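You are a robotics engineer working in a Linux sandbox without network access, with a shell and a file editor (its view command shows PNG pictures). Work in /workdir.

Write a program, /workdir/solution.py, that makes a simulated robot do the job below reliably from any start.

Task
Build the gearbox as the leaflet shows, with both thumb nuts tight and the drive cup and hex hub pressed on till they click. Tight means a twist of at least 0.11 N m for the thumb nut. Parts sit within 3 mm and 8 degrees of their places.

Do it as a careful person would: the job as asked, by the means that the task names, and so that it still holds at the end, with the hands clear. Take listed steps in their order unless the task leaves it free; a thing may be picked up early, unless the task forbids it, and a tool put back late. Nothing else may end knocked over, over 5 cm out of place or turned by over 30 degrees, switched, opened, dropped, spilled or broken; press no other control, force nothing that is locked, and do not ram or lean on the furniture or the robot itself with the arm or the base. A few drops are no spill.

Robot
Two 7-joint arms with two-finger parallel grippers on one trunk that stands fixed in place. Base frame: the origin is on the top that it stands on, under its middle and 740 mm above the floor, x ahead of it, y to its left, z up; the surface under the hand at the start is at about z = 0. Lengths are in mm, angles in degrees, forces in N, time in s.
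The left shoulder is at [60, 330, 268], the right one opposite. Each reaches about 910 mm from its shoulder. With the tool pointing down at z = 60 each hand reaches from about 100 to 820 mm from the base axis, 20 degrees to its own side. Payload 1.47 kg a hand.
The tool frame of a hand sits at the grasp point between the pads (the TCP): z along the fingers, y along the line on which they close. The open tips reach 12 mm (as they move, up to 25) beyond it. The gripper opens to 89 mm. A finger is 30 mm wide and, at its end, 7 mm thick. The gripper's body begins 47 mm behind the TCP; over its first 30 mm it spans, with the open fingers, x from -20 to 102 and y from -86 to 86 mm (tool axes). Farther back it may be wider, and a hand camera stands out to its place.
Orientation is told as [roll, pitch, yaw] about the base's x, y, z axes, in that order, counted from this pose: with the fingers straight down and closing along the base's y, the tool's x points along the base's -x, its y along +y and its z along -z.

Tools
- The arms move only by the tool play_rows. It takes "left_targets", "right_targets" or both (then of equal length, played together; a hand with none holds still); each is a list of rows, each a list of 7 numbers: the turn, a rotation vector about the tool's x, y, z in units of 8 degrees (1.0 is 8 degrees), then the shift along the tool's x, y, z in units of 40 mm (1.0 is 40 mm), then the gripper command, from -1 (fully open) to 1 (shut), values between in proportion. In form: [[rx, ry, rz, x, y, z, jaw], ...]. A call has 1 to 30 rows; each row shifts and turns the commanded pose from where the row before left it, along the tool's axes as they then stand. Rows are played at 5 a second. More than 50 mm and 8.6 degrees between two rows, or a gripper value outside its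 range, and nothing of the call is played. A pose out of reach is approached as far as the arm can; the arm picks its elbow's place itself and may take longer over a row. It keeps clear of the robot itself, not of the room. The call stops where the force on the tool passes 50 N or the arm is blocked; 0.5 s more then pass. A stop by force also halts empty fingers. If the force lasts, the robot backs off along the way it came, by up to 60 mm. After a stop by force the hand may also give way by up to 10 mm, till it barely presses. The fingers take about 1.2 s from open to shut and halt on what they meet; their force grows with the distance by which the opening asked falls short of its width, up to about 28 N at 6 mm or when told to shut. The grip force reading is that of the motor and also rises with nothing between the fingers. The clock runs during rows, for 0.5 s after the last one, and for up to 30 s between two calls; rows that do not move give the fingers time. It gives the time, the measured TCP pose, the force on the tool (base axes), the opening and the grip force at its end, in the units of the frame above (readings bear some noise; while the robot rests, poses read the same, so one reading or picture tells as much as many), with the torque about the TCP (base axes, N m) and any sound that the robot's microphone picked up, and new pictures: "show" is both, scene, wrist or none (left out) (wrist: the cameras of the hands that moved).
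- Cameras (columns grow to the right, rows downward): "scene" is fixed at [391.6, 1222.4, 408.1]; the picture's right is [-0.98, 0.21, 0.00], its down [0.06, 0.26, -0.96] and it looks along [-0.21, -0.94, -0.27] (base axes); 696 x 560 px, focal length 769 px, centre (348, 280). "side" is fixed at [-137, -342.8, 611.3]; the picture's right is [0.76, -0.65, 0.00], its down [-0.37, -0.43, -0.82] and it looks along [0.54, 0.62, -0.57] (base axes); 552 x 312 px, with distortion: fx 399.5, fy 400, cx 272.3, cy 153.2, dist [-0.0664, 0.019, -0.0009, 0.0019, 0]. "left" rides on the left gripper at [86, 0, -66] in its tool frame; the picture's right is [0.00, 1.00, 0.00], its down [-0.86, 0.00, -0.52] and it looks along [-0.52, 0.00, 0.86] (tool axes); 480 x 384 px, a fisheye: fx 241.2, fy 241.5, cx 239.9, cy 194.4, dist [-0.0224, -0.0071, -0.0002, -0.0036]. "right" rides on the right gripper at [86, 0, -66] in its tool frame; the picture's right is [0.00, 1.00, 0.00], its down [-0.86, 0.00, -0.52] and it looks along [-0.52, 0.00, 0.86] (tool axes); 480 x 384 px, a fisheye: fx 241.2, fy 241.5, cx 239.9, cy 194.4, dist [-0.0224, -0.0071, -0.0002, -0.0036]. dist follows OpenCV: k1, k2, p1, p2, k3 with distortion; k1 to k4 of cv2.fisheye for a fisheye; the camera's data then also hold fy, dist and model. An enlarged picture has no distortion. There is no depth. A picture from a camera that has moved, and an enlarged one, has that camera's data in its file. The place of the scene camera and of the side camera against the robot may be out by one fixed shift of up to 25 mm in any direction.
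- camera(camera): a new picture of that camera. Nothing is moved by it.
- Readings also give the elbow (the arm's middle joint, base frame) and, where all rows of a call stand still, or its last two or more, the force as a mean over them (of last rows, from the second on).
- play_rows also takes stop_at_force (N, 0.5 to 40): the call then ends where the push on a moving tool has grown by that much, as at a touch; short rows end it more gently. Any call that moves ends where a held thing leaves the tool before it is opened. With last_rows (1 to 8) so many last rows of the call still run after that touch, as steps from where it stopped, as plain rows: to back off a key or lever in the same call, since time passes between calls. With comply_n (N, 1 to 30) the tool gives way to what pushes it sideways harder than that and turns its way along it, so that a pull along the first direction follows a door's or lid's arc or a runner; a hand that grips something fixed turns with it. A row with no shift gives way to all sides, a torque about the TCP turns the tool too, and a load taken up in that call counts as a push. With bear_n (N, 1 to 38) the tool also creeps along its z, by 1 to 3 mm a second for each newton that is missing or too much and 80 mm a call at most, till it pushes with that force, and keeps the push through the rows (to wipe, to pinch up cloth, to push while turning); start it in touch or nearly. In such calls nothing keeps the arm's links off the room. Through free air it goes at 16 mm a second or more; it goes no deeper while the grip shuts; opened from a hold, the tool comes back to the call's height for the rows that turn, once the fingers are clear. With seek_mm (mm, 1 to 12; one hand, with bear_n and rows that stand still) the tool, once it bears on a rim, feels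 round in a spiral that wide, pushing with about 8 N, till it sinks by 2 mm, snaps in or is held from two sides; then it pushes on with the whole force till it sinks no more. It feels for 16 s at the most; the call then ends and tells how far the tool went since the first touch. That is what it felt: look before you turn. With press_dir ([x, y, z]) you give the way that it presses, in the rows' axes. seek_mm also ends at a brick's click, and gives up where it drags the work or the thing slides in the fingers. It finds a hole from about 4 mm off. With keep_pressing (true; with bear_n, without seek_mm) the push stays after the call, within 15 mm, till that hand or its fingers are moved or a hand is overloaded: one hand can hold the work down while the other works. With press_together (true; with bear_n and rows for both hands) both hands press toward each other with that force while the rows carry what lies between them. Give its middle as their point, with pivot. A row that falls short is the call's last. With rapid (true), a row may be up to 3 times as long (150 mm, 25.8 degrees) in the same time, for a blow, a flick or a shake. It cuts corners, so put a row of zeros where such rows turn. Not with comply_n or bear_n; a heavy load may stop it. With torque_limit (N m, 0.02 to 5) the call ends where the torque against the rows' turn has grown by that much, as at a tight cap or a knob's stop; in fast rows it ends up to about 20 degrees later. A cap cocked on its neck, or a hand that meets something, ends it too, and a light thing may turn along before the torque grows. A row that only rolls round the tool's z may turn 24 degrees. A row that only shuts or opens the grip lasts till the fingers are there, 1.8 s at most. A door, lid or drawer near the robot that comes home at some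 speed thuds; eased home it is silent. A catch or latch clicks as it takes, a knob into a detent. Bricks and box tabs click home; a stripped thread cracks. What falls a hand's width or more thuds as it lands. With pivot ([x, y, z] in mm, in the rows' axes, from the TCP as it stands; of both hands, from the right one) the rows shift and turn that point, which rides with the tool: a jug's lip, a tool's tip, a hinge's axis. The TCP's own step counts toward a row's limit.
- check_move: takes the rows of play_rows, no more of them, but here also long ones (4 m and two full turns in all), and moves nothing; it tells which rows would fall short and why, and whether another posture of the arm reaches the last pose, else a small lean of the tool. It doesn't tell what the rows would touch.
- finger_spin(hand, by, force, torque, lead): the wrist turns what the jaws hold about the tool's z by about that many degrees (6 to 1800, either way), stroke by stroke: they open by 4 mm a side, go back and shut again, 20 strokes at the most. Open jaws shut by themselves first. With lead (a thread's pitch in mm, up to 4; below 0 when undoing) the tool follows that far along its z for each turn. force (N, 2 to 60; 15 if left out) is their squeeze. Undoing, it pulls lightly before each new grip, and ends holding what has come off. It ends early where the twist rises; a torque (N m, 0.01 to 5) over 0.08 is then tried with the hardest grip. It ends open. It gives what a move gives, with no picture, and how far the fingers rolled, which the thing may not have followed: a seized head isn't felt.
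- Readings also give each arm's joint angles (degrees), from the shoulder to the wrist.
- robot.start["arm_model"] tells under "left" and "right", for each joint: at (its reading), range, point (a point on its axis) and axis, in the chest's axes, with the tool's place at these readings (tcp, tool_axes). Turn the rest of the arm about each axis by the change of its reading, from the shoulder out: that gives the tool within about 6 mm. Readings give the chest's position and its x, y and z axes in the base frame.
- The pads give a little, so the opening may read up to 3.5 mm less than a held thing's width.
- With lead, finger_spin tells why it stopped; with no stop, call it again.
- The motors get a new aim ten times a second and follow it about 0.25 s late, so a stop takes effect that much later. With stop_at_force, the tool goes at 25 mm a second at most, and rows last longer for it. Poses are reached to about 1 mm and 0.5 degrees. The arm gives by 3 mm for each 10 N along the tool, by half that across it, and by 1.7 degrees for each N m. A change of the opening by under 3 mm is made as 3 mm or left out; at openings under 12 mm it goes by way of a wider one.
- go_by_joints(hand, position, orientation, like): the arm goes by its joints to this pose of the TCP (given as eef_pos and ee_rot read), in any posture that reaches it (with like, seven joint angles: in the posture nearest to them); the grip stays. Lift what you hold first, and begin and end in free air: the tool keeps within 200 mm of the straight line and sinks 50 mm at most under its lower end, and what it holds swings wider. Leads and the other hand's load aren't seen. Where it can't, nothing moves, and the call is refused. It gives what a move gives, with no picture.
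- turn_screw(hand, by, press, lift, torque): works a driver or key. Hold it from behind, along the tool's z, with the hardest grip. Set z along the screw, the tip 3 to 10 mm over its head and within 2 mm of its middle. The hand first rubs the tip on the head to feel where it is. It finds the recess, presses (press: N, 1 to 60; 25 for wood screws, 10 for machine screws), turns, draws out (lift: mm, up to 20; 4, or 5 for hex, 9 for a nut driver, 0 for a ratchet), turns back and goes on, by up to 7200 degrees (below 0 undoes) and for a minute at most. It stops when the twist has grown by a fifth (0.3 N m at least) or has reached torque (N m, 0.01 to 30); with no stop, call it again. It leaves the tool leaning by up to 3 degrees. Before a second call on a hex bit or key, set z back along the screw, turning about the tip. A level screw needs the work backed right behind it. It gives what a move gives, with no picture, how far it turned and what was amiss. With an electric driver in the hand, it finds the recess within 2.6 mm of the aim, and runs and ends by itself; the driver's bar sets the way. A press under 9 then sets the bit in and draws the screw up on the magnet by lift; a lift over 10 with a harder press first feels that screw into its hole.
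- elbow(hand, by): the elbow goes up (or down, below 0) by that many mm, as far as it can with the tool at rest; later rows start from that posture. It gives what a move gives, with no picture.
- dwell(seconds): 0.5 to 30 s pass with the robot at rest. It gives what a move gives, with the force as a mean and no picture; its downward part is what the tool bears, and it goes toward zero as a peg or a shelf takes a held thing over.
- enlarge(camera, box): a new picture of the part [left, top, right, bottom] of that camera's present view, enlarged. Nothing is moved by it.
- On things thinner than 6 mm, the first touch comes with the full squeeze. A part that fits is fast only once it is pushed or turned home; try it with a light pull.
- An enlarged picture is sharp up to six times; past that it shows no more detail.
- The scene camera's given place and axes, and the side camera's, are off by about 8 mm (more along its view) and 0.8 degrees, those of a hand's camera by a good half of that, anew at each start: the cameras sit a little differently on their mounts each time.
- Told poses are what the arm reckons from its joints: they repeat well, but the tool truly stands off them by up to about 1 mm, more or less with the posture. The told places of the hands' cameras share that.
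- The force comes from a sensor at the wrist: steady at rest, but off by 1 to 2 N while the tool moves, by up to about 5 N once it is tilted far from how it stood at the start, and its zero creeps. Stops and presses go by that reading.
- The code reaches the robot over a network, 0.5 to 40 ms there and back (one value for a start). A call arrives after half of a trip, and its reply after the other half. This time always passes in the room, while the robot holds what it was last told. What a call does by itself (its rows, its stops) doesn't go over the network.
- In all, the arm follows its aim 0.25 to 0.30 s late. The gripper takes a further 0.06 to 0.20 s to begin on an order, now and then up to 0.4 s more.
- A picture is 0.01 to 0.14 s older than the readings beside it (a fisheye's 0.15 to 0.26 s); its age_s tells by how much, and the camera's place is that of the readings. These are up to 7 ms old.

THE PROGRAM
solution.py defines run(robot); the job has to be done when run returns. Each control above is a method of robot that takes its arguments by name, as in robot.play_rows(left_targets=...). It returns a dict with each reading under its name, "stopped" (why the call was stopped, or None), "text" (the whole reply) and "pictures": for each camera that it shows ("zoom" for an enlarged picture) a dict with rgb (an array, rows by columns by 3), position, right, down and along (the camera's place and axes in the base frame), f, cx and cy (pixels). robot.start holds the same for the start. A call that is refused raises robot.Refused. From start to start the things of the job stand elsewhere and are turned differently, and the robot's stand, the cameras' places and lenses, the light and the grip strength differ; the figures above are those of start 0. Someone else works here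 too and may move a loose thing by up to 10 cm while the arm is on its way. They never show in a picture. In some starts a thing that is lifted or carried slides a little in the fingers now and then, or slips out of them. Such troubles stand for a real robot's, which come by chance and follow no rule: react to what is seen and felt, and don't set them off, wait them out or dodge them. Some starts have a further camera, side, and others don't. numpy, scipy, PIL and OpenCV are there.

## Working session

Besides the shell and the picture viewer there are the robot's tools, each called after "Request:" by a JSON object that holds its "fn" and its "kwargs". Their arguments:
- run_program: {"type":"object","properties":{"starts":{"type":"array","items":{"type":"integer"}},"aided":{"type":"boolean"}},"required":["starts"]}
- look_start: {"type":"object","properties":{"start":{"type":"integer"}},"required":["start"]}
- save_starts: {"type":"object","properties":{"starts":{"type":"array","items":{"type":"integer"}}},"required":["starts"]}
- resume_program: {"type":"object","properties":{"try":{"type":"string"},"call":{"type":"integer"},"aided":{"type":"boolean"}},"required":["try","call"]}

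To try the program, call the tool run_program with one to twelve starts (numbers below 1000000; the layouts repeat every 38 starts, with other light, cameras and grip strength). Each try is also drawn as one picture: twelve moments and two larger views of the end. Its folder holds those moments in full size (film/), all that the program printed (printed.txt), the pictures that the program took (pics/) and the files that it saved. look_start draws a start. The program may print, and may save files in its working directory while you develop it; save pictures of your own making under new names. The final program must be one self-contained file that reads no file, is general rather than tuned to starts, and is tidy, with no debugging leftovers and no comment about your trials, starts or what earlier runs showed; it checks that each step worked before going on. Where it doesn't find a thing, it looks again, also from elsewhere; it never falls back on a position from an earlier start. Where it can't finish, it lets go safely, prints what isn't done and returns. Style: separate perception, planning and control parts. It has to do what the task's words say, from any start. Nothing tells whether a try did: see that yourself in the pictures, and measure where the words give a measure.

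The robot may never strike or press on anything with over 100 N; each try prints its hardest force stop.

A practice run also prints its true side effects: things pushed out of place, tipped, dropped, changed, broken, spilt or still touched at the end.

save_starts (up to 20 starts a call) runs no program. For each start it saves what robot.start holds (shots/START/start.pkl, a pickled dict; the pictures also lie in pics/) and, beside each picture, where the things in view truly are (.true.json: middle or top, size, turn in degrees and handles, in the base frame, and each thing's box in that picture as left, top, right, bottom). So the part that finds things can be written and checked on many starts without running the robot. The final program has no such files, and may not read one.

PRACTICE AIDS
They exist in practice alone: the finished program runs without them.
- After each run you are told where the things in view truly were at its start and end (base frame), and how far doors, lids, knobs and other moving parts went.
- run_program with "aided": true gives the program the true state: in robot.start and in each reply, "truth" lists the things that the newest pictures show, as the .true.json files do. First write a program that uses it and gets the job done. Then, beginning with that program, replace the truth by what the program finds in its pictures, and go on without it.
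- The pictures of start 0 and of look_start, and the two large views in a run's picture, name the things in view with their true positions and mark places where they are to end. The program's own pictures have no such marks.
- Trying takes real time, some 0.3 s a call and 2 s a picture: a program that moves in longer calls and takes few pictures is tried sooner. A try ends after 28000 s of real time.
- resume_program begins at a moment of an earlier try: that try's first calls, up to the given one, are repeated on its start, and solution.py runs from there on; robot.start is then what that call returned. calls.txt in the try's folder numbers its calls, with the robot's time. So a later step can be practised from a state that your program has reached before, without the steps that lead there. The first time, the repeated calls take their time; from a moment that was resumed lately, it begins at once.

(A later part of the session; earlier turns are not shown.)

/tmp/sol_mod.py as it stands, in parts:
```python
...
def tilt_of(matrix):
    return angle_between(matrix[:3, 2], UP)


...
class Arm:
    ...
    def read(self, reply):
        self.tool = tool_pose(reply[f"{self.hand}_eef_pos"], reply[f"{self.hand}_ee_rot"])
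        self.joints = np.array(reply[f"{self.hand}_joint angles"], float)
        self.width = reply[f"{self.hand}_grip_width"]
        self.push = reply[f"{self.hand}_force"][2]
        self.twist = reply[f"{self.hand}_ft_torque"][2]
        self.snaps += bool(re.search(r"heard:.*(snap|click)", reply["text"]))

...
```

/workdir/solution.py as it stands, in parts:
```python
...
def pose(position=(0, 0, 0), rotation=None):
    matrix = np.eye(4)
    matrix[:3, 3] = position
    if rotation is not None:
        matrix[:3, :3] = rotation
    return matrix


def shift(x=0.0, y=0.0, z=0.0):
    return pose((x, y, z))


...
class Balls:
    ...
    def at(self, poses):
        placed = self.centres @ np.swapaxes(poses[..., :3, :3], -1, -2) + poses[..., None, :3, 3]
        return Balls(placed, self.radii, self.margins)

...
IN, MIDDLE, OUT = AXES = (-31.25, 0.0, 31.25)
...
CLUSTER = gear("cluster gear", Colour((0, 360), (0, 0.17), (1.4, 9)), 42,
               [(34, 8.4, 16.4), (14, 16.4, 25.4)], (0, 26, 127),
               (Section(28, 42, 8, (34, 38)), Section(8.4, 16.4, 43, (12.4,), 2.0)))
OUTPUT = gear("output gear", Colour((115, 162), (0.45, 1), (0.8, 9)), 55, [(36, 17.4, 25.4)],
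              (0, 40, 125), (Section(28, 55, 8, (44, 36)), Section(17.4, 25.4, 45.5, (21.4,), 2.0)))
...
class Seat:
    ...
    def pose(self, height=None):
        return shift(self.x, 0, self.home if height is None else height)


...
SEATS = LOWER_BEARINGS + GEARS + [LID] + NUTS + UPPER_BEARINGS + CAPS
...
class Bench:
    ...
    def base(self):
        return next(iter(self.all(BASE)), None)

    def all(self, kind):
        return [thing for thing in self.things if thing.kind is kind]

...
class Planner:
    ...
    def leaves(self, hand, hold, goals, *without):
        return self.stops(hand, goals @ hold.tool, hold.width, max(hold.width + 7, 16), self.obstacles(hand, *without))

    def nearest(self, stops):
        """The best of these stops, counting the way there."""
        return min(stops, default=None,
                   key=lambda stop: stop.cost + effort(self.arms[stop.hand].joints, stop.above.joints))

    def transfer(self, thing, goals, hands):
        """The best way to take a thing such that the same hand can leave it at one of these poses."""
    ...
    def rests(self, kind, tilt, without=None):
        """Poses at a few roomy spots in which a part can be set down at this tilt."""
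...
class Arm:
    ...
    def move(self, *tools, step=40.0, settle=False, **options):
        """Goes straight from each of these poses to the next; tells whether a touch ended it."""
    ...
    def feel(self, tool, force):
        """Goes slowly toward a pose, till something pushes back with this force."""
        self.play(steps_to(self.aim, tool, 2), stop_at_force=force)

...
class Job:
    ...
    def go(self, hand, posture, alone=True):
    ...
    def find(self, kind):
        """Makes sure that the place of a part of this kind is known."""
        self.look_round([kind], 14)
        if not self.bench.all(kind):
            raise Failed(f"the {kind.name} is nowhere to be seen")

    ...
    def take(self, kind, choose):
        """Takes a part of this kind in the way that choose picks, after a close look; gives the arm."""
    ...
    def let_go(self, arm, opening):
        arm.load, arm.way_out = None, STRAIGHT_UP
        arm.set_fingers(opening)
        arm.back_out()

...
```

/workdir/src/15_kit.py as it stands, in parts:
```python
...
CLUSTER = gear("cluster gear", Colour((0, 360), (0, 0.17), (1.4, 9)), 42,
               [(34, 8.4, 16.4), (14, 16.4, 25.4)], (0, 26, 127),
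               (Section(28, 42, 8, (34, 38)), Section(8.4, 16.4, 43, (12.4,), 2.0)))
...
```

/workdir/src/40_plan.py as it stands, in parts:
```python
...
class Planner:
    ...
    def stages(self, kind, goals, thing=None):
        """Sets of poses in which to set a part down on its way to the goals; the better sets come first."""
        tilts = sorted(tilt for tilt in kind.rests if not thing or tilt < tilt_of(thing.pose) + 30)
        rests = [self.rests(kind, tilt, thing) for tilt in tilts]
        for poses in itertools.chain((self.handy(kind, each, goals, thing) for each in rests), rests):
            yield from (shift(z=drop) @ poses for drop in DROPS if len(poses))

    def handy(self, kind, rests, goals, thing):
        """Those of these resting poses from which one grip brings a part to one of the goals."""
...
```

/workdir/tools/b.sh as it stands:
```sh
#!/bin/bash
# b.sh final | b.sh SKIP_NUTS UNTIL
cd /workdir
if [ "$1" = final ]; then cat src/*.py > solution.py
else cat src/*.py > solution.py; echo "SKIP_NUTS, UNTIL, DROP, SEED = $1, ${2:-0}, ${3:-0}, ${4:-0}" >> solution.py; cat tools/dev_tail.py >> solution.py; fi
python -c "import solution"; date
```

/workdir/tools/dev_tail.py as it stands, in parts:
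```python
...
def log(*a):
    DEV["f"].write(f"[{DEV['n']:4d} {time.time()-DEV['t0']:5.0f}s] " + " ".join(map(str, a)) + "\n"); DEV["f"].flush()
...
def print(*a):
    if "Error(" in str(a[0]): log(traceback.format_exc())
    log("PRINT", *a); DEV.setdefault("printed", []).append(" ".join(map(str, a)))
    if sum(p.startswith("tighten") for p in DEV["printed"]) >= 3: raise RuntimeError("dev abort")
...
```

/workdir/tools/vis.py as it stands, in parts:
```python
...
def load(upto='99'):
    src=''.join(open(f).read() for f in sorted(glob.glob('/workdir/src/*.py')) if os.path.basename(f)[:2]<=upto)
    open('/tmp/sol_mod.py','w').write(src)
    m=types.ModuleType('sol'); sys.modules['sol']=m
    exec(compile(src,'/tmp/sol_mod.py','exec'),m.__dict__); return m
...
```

View /workdir/v/a.png

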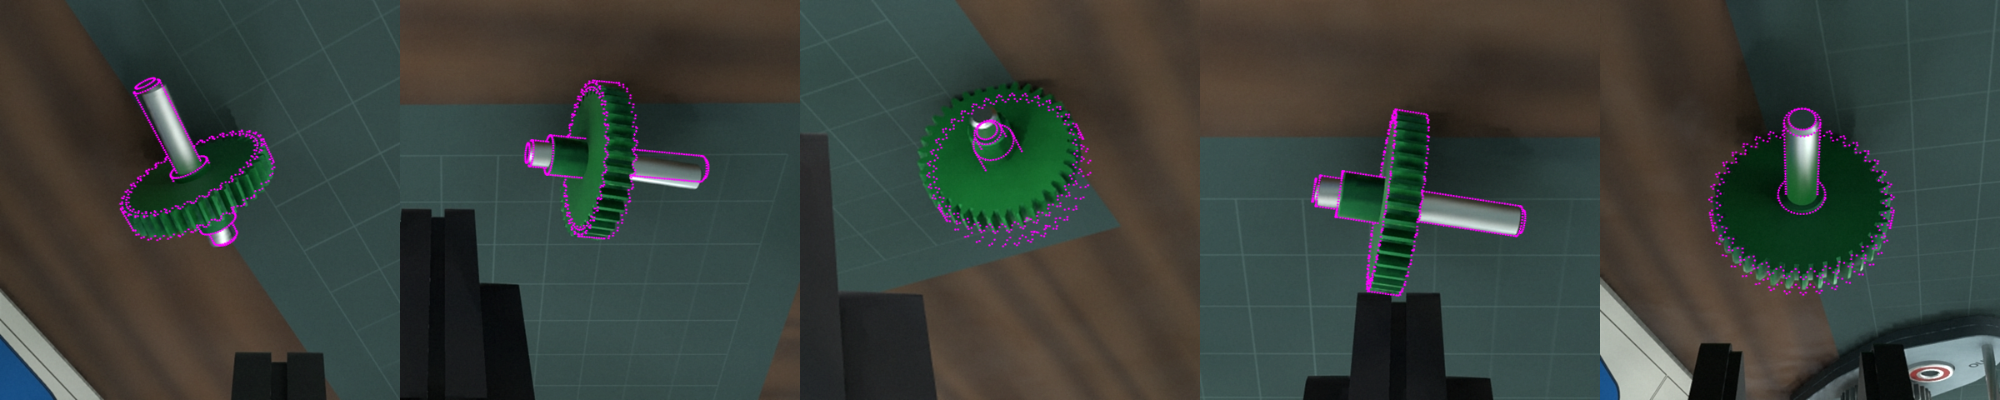

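```bash
cd /workdir && python - <<'EOF'
import re
p='src/15_kit.py'; s=open(p).read()
s=s.replace("(0, 26, 127),","(0, 26, 90, 127),"); open(p,'w').write(s)
p='src/40_plan.py'; s=open(p).read()
old='''        """Sets of poses in which to set a part down on its way to the goals; the better sets come first."""
        tilts = sorted(tilt for tilt in kind.rests if not thing or tilt < tilt_of(thing.pose) + 30)
'''
new='''        """Sets of poses in which to set a part down on its way to the goals; the better sets come first.

        A gear that leans on its rim may be let go while it leans somewhat more, since it tips back.
        """
        steeper = [tilt + 20 for tilt in kind.rests if 0 < tilt < 45]
        tilts = sorted(tilt for tilt in (*kind.rests, *steeper) if not thing or tilt < tilt_of(thing.pose) + 30)
'''
assert old in s; open(p,'w').write(s.replace(old,new))
EOF
diff -r src old/ctx15/src; (timeout 60 python tools/flip.py 3 cluster,output 90,200 &  timeout 60 python tools/flip.py 1 cluster,output 20,290; wait); sed -n '80,200p' tools/dev_tail.py | grep -n -A60 "^def run\|^class Dev\|DROP" | head -90
```

```text
diff -r src/15_kit.py old/ctx15/src/15_kit.py
114c114
<                [(34, 8.4, 16.4), (14, 16.4, 25.4)], (0, 26, 90, 127),
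---
>                [(34, 8.4, 16.4), (14, 16.4, 25.4)], (0, 26, 127),
117c117
<               (0, 40, 90, 125), (Section(28, 55, 8, (44, 36)), Section(17.4, 25.4, 45.5, (21.4,), 2.0)))
---
>               (0, 40, 125), (Section(28, 55, 8, (44, 36)), Section(17.4, 25.4, 45.5, (21.4,), 2.0)))
diff -r src/40_plan.py old/ctx15/src/40_plan.py
402,407c402,403
<         """Sets of poses in which to set a part down on its way to the goals; the better sets come first.
< 
<         A gear that leans on its rim may be let go while it leans somewhat more, since it tips back.
<         """
<         steeper = [tilt + 20 for tilt in kind.rests if 0 < tilt < 45]
<         tilts = sorted(tilt for tilt in (*kind.rests, *steeper) if not thing or tilt < tilt_of(thing.pose) + 30)
---
>         """Sets of poses in which to set a part down on its way to the goals; the better sets come first."""
>         tilts = sorted(tilt for tilt in kind.rests if not thing or tilt < tilt_of(thing.pose) + 30)
3 cluster gear 26 90 ['seat'] 1s
1 cluster gear 26 20 ['seat'] 1s
1 cluster gear 26 290 ['seat'] 1s
3 cluster gear 26 200 ['seat'] 1s
1 cluster gear 90 20 ['seat'] 1s
3 cluster gear 90 90 ['seat'] 1s
1 cluster gear 90 290 ['seat'] 0s
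1 cluster gear 127 20 [26, 'seat'] 4s
1 cluster gear 127 290 [26, 'seat'] 4s
1 output gear 40 20 ['seat'] 1s
1 output gear 40 290 ['seat'] 1s
1 output gear 90 20 ['seat'] 1s
1 output gear 90 290 ['seat'] 1s
3 cluster gear 90 200 [26, 'seat'] 13s
1 output gear 125 20 [40, 'seat'] 3s
3 cluster gear 127 90 [26, 'seat'] 4s
1 output gear 125 290 [40, 'seat'] 3s
3 cluster gear 127 200 [90, 'seat'] 8s
3 output gear 40 90 ['seat'] 1s
3 output gear 40 200 ['seat'] 2s
3 output gear 90 90 ['seat'] 1s
3 output gear 90 200 [40, 'seat'] 11s
3 output gear 125 90 [40, 'seat'] 3s
3 output gear 125 200 [40, 'seat'] 6s
21:def run_down(s, stop, arc):
22-    if SKIP_NUTS:
23-        s.close_on(stop, NUT_WIDTH, "the thumb nut"); s.arms[stop.hand].play(rolls(20, 20)); return
24-    DEV["turning"] = 1; _run_down(s, stop, arc); DEV["turning"] = 0
25-Job.run_down = run_down
26-def inject(arm, where):
27-    k = arm.load and arm.load.kind
28:    if not k or not DROP: return
29-    key = DEV.get("step")
30-    plan = DEV.setdefault("drops", {})
31-    if key not in plan:
32:        rng = DEV["rng"]; p = DROP * (0.5 if k is BEARING else 1)
33-        plan[key] = rng.choice(["lift", "vantage", "lower", "lower"]) if rng.random() < p else None
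34-    if plan[key] != where: return
35-    plan[key] = None
36-    return True
37-def let_fall(arm):
38:    log("PRINT INJECTED DROP", arm.load.kind.name, arm.tool[:3, 3]); jaw = 1 - 2 * (arm.width + 4) / OPEN
39-    arm.robot.play_rows(**{arm.hand + "_targets": [[0] * 6 + [jaw]] * 2}); arm.robot.play_rows(**{arm.hand + "_targets": [[0] * 6 + [1]]}); arm.rest()
40-def a_take(s, arm, *a):
41-    if inject(arm, "lift"): let_fall(arm)
42-def b_check_load(s, arm):
43-    if inject(arm, "vantage"): let_fall(arm)
44-def b_lower(s, arm, seat, stop, asides):
45-    if inject(arm, "lower"):
46-        arm.move(stop.above.tool, shift(z=DEV["rng"].uniform(seat.meet + 8 - seat.release, 70)) @ stop.at.tool, step=10); let_fall(arm)
47-wrap_(Job, "take", a_take); wrap_(Job, "check_load", None, b_check_load); wrap_(Job, "lower", None, b_lower)
48-wrap_(Job, "attempt", None, lambda s, name, step: DEV.__setitem__("step", name))
49:def run(robot):
50-    if "arm_model" not in robot.start or "left" not in robot.start.get("pictures", {}):
51-        old = pickle.load(open("/workdir/shots/0/start.pkl", "rb")); robot.start = {**old, **{k: v for k, v in robot.dwell(seconds=0.5).items() if k != "pictures"}}
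52-    DEV["rng"] = np.random.default_rng(int(np.asarray(robot.start["pictures"]["left"]["rgb"], int).sum()) + SEED)
53-    import builtins
54-    DEV["f"] = open("log.txt", "w")
55-    try:
56-        J = DEV["job"] = Job.__new__(Job); J.__init__(Spy(robot))
57-        if SKIP_NUTS:
58-            t = Job.tighten
59-            J.steps = [(n, (lambda s=s: s() or True) if n.startswith("tighten") else s) for n, s in J.steps if SKIP_NUTS == 1 or not n.startswith("tighten")]
60-        if UNTIL: J.steps = J.steps[:UNTIL]
61-        J.run()
62-    except Exception:
63-        log(traceback.format_exc()); builtins.print(traceback.format_exc()[-300:])
64-    P = DEV.get("printed", [])
65-    builtins.print(f"{time.time()-DEV['t0']:.0f}s {DEV['n']} calls; {len(P)-1} troubles;", *(p[:110] for p in P[-2:]))
```

```bash
cd /workdir && bash tools/b.sh 0 0 0 0 && python - <<'EOF'
s=open('/workdir/solution.py').read()
s=s.replace("        if UNTIL: J.steps = J.steps[:UNTIL]\n","        J.steps = J.steps[:2] + [('experiment', lambda: experiment(J))]\n")
s+='''
def experiment(J):
    kind = CLUSTER if J.bench.base.pose[1, 3] > 0 else OUTPUT
    J.find(kind)
    for tilt in ((110, 100, 90) if kind is CLUSTER else (90,)):
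        goals = J.planner.rests(kind, tilt, J.bench.all(kind)[0])
        goals = np.vstack([goals, shift(z=3) @ goals])
        if J.planner.transfer(J.bench.all(kind)[0], goals, J.planner.hands): break
    arm = J.take(kind, lambda things, hands: J.planner.transfer(things[0], goals, hands))
    stop = J.planner.nearest(J.planner.leaves(arm.hand, arm.load.hold, goals))
    J.go(arm.hand, stop.above)
    arm.move(stop.above.tool, shift(z=8) @ stop.at.tool, step=5, stop_at_force=4)
    arm.feel(shift(z=-4) @ stop.at.tool, 3)
    J.lost_near = arm.tool[:3, 3].copy(); log("PRINT toppled", kind.name, tilt)
    J.let_go(arm, stop.opening)
    x = MIDDLE if kind is CLUSTER else OUT
    seats = [seat for seat in SEATS[:6] if seat.x == x]
    J.steps += [("find it", lambda: J.find(kind) or True)] + [(f"fit the {seat.name}", partial(J.install, seat)) for seat in seats]
    return True
'''
open('/workdir/solution.py','w').write(s)
EOF
python -c "
import solution as S; print([(s.name,s.x) for s in S.SEATS[:6]])"
```

```text
[('IN bearing in the base', -31.25), ('middle bearing in the base', 0.0), ('OUT bearing in the base', 31.25), ('input gear', -31.25), ('cluster gear', 0.0), ('output gear', 31.25)]
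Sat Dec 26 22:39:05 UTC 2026
```

Request:
{"fn": "run_program", "kwargs": {"starts": [1140,1171,1166]}}

```text
start 1140: the program ran to its end; ended at 236 s after 156 calls; force stops 0; side effects: none; picture: runs/054_start1140/film.png
truly, at the start (base frame, mm): gearbox base middle [304.0, 238.0, 27.0], turned -77.0 degrees; skate bearing middle [199.0, 475.0, 17.0], turned -66.0 degrees; skate bearing middle [216.0, 437.0, 17.0], turned -66.0 degrees; skate bearing middle [233.0, 398.0, 17.0], turned -66.0 degrees; skate bearing middle [237.0, 492.0, 17.0], turned -66.0 degrees; skate bearing middle [254.0, 454.0, 17.0], turned -66.0 degrees; skate bearing middle [271.0, 415.0, 17.0], turned -66.0 degrees; input gear middle [224.0, 185.0, 28.0], turned 62.0 degrees; cluster gear middle [390.0, 162.0, 21.0], turned 3.0 degrees; output gear middle [406.0, 245.0, 28.0], turned -132.0 degrees; gearbox cover middle [400.0, 378.0, 16.0], turned 10.0 degrees; thumb nut middle [558.0, -24.0, 7.0], turned 44.0 degrees; thumb nut middle [117.0, 134.0, 7.0], turned 76.0 degrees; drive cup middle [172.0, 337.0, 8.0], turned -54.0 degrees; hex hub middle [449.0, 100.0, 8.0], turned 61.0 degrees; gear rack middle [245.0, 45.0, 6.0], turned -90.0 degrees
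truly, at the end (base frame, mm): gearbox base middle [305.0, 240.0, 27.0], turned -77.0 degrees; skate bearing middle [199.0, 475.0, 17.0], turned -66.0 degrees; skate bearing middle [216.0, 437.0, 17.0], turned -66.0 degrees; skate bearing middle [304.0, 243.0, 9.0], turned -139.0 degrees; skate bearing middle [237.0, 492.0, 17.0], turned -66.0 degrees; skate bearing middle [254.0, 454.0, 17.0], turned -66.0 degrees; skate bearing middle [271.0, 415.0, 17.0], turned -66.0 degrees; input gear middle [224.0, 185.0, 28.0], turned 62.0 degrees; cluster gear middle [304.0, 243.0, 26.0], turned -14.0 degrees; output gear middle [406.0, 245.0, 28.0], turned -132.0 degrees; gearbox cover middle [400.0, 378.0, 16.0], turned 10.0 degrees; thumb nut middle [558.0, -24.0, 7.0], turned 44.0 degrees; thumb nut middle [117.0, 134.0, 7.0], turned 76.0 degrees; drive cup middle [172.0, 337.0, 8.0], turned -54.0 degrees; hex hub middle [449.0, 100.0, 8.0], turned 61.0 degrees; filament spool middle [584.0, -432.0, 96.0], turned 50.0 degrees
342s 156 calls; 1 troubles; the cluster gear did not go in The gearbox is built.

start 1171: the program ran to its end; ended at 275 s after 176 calls; force stops 0; side effects: none; picture: runs/054_start1171/film.png
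truly, at the start (base frame, mm): gearbox base middle [315.0, 358.0, 27.0], turned -101.0 degrees; skate bearing middle [174.0, 554.0, 17.0], turned -117.0 degrees; skate bearing middle [155.0, 516.0, 17.0], turned -117.0 degrees; skate bearing middle [136.0, 479.0, 17.0], turned -117.0 degrees; skate bearing middle [212.0, 534.0, 17.0], turned -117.0 degrees; skate bearing middle [192.0, 497.0, 17.0], turned -117.0 degrees; skate bearing middle [173.0, 460.0, 17.0], turned -117.0 degrees; input gear middle [310.0, 216.0, 28.0], turned 100.0 degrees; cluster gear middle [154.0, 262.0, 21.0], turned -56.0 degrees; output gear middle [394.0, 232.0, 28.0], turned 55.0 degrees; gearbox cover middle [332.0, 592.0, 16.0], turned -71.0 degrees; thumb nut middle [365.0, 151.0, 7.0], turned -58.0 degrees; thumb nut middle [314.0, -10.0, 7.0], turned -100.0 degrees; drive cup middle [105.0, 157.0, 8.0], turned -155.0 degrees; hex hub middle [429.0, 346.0, 8.0], turned -88.0 degrees; leaflet middle [622.0, 287.0, 133.0], turned -92.0 degrees
truly, at the end (base frame, mm): gearbox base middle [314.0, 361.0, 27.0], turned -101.0 degrees; skate bearing middle [174.0, 554.0, 17.0], turned -118.0 degrees; skate bearing middle [154.0, 517.0, 17.0], turned -118.0 degrees; skate bearing middle [135.0, 479.0, 17.0], turned -118.0 degrees; skate bearing middle [211.0, 534.0, 17.0], turned -118.0 degrees; skate bearing middle [315.0, 364.0, 9.0], turned -146.0 degrees; skate bearing middle [172.0, 460.0, 17.0], turned -118.0 degrees; input gear middle [310.0, 216.0, 28.0], turned 100.0 degrees; cluster gear middle [315.0, 364.0, 26.0], turned 57.0 degrees; output gear middle [394.0, 232.0, 28.0], turned 55.0 degrees; gearbox cover middle [332.0, 592.0, 16.0], turned -71.0 degrees; thumb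 nut middle [365.0, 151.0, 7.0], turned -58.0 degrees; thumb nut middle [314.0, -10.0, 7.0], turned -100.0 degrees; drive cup middle [105.0, 157.0, 8.0], turned -155.0 degrees; hex hub middle [429.0, 346.0, 8.0], turned -88.0 degrees; filament spool middle [584.0, -332.0, 96.0], turned 50.0 degrees
402s 176 calls; 3 troubles; the cluster gear did not go in The gearbox is built.

start 1166: the program ran to its end; ended at 186 s after 128 calls; force stops 0; side effects: none; picture: runs/054_start1166/film.png
truly, at the start (base frame, mm): gearbox base middle [375.0, -255.0, 27.0], turned 31.0 degrees; skate bearing middle [260.0, -19.0, 17.0], turned -92.0 degrees; skate bearing middle [259.0, -61.0, 17.0], turned -92.0 degrees; skate bearing middle [258.0, -103.0, 17.0], turned -92.0 degrees; skate bearing middle [302.0, -21.0, 17.0], turned -92.0 degrees; skate bearing middle [301.0, -63.0, 17.0], turned -92.0 degrees; skate bearing middle [300.0, -105.0, 17.0], turned -92.0 degrees; input gear middle [372.0, -378.0, 28.0], turned 141.0 degrees; cluster gear middle [124.0, -500.0, 21.0], turned 155.0 degrees; output gear middle [338.0, -478.0, 28.0], turned 6.0 degrees; gearbox cover middle [461.0, -51.0, 16.0], turned 169.0 degrees; thumb nut middle [366.0, -140.0, 7.0], turned -162.0 degrees; thumb nut middle [390.0, -433.0, 7.0], turned -175.0 degrees; drive cup middle [417.0, -379.0, 8.0], turned -46.0 degrees; hex hub middle [83.0, -421.0, 8.0], turned 175.0 degrees; gear rack middle [245.0, -455.0, 6.0], turned -90.0 degrees
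truly, at the end (base frame, mm): gearbox base middle [376.0, -255.0, 27.0], turned 31.0 degrees; skate bearing middle [260.0, -19.0, 17.0], turned -92.0 degrees; skate bearing middle [259.0, -61.0, 17.0], turned -92.0 degrees; skate bearing middle [258.0, -103.0, 17.0], turned -92.0 degrees; skate bearing middle [302.0, -21.0, 17.0], turned -92.0 degrees; skate bearing middle [301.0, -63.0, 17.0], turned -92.0 degrees; skate bearing middle [400.0, -241.0, 9.0], turned -107.0 degrees; input gear middle [372.0, -378.0, 28.0], turned 141.0 degrees; cluster gear middle [124.0, -500.0, 21.0], turned 155.0 degrees; output gear middle [400.0, -241.0, 33.0], turned 139.0 degrees; gearbox cover middle [461.0, -51.0, 16.0], turned 169.0 degrees; thumb nut middle [366.0, -140.0, 7.0], turned -162.0 degrees; thumb nut middle [390.0, -433.0, 7.0], turned -175.0 degrees; drive cup middle [417.0, -379.0, 8.0], turned -46.0 degrees; hex hub middle [83.0, -421.0, 8.0], turned 175.0 degrees; long spring middle [350.0, 495.0, 23.0], turned -90.0 degrees
267s 128 calls; 0 troubles; The gearbox is built.
```

```bash
cd /workdir && for r in runs/054_*; do echo == $r; sed -n '/PRINT toppled/,$p' $r/log.txt | grep -E "PRINT|identify|measure (cluster|output)|load (cluster|output)|seated" | cut -c1-170; done; bash tools/b.sh final; awk 'length>120' solution.py; grep -c -E "log\.txt|pickle|truth|experiment" solution.py; diff solution.py old/ctx15/solution.py | wc -l
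```

```text
== runs/054_start1140
[  77   163s] PRINT toppled cluster gear 100
[  84   174s] identify cluster gear r [428.3 -25.9] 0.72 [444.3 -49.3  27.7] t122.7 h119.4 cpu 1
[ 105   217s] seated middle bearing in the base 4.71 0.84 [-0.   0.   4.7] t0.1
[ 113   234s] measure cluster gear r 0.66 [443.2 -47.8  27.7] t123.2 h119.7 moved [-1.1  1.5  0. ]
[ 127   271s] measure cluster gear r 0.68 [439.3 -40.9   2.1] t26.8 h119.5 moved [-4.8  7.1 -7.5]
[ 128   273s] measure cluster gear r 0.68 [439.4 -40.9   2.1] t26.8 h119.5 moved [ 0.1  0.1 -0. ]
[ 134   290s] load cluster gear 0.61 raw/used [-2.2  1.2 -0.2] [-0.9  0.9 -1.7] 0.6
[ 139   304s] PRINT the cluster gear did not go in
[ 143   313s] load cluster gear 0.56 raw/used [-1.3  0.8  1.7] [-0.1  0.6  0.2] 0.3
[ 154   338s] seated cluster gear 5.87 0.67 [0.2 0.4 5.9] t0.5
[ 156   342s] PRINT The gearbox is built.
== runs/054_start1166
[  82   179s] PRINT toppled output gear 90
[  89   190s] identify output gear r [156.5 -87.6] 0.64 [142.6 -69.2  23.4] t90.0 h-30.2 cpu 1
[ 107   220s] seated OUT bearing in the base 5.18 0.83 [-0.1 -0.   5.2] t0.6
[ 111   228s] measure output gear r 0.72 [144.1 -70.9  23.8] t90.3 h-30.2 moved [ 1.5 -1.7  0.3]
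[ 118   244s] load output gear 0.49 raw/used [-1.7  1.1  2.9] [-0.2  0.9  1.4] 0.2
[ 125   261s] seated output gear 6.15 0.76 [ 0.1 -0.3  6.1] t0.1
[ 128   267s] PRINT The gearbox is built.
== runs/054_start1171
[  73   156s] PRINT toppled cluster gear 100
[  80   168s] identify cluster gear r [414.1  14.2] 0.37 - cpu 2
[  81   174s] identify cluster gear r [310.2 310.4] 0.09 - cpu 4
[  82   179s] identify cluster gear r [327.5 410.4] 0.12 - cpu 2
[  83   184s] identify cluster gear r [329.4 375.8] 0.14 - cpu 3
[  84   188s] identify cluster gear r [292.9 489.2] 0.10 - cpu 2
[  88   199s] identify cluster gear r [424.6   4. ] 0.49 [419.5   1.3  27.7] t122.9 h91.4 cpu 4
[  91   207s] measure cluster gear r 0.61 [421.1  -1.   27.7] t122.8 h91.1 moved [ 1.6 -2.3 -0. ]
[ 119   257s] seated middle bearing in the base 5.0 0.83 [-0.1 -0.1  5. ] t0.6
[ 123   267s] measure cluster gear l 0.52 [419.8   2.3  27.7] t123.1 h91.5 moved [-1.3  3.3  0. ]
[ 127   280s] PRINT fit the cluster gear: a move of the left arm was refused: it found no way there; nothing moved
[ 143   322s] measure cluster gear r 0.20 [244.7 -61.6   2.3] t26.0 h-179.1 moved [19.2 -1.8 -8.8]
[ 145   325s] identify cluster gear r [238.8 -59.8] 0.60 [231.2 -60.2   1.8] t26.3 h-10.8 cpu 1
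[ 145   325s] PRINT fit the cluster gear: the cluster gear is not where it was
[ 148   334s] measure cluster gear r 0.59 [232.5 -60.2   2. ] t26.3 h-10.3 moved [ 1.3 -0.   0.2]
[ 155   357s] load cluster gear 0.65 raw/used [-2.9 -0.1 -0. ] [-1.1 -0.1 -2.1] 0.3
[ 160   371s] PRINT the cluster gear did not go in
[ 164   379s] load cluster gear 0.66 raw/used [-1.4 -0.1  2. ] [-0.1 -0.1  0.3] 0.2
[ 173   397s] seated cluster gear 5.14 0.67 [-0.1 -0.3  5.1] t0.1
[ 176   402s] PRINT The gearbox is built.
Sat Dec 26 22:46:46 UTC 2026
0
18
```

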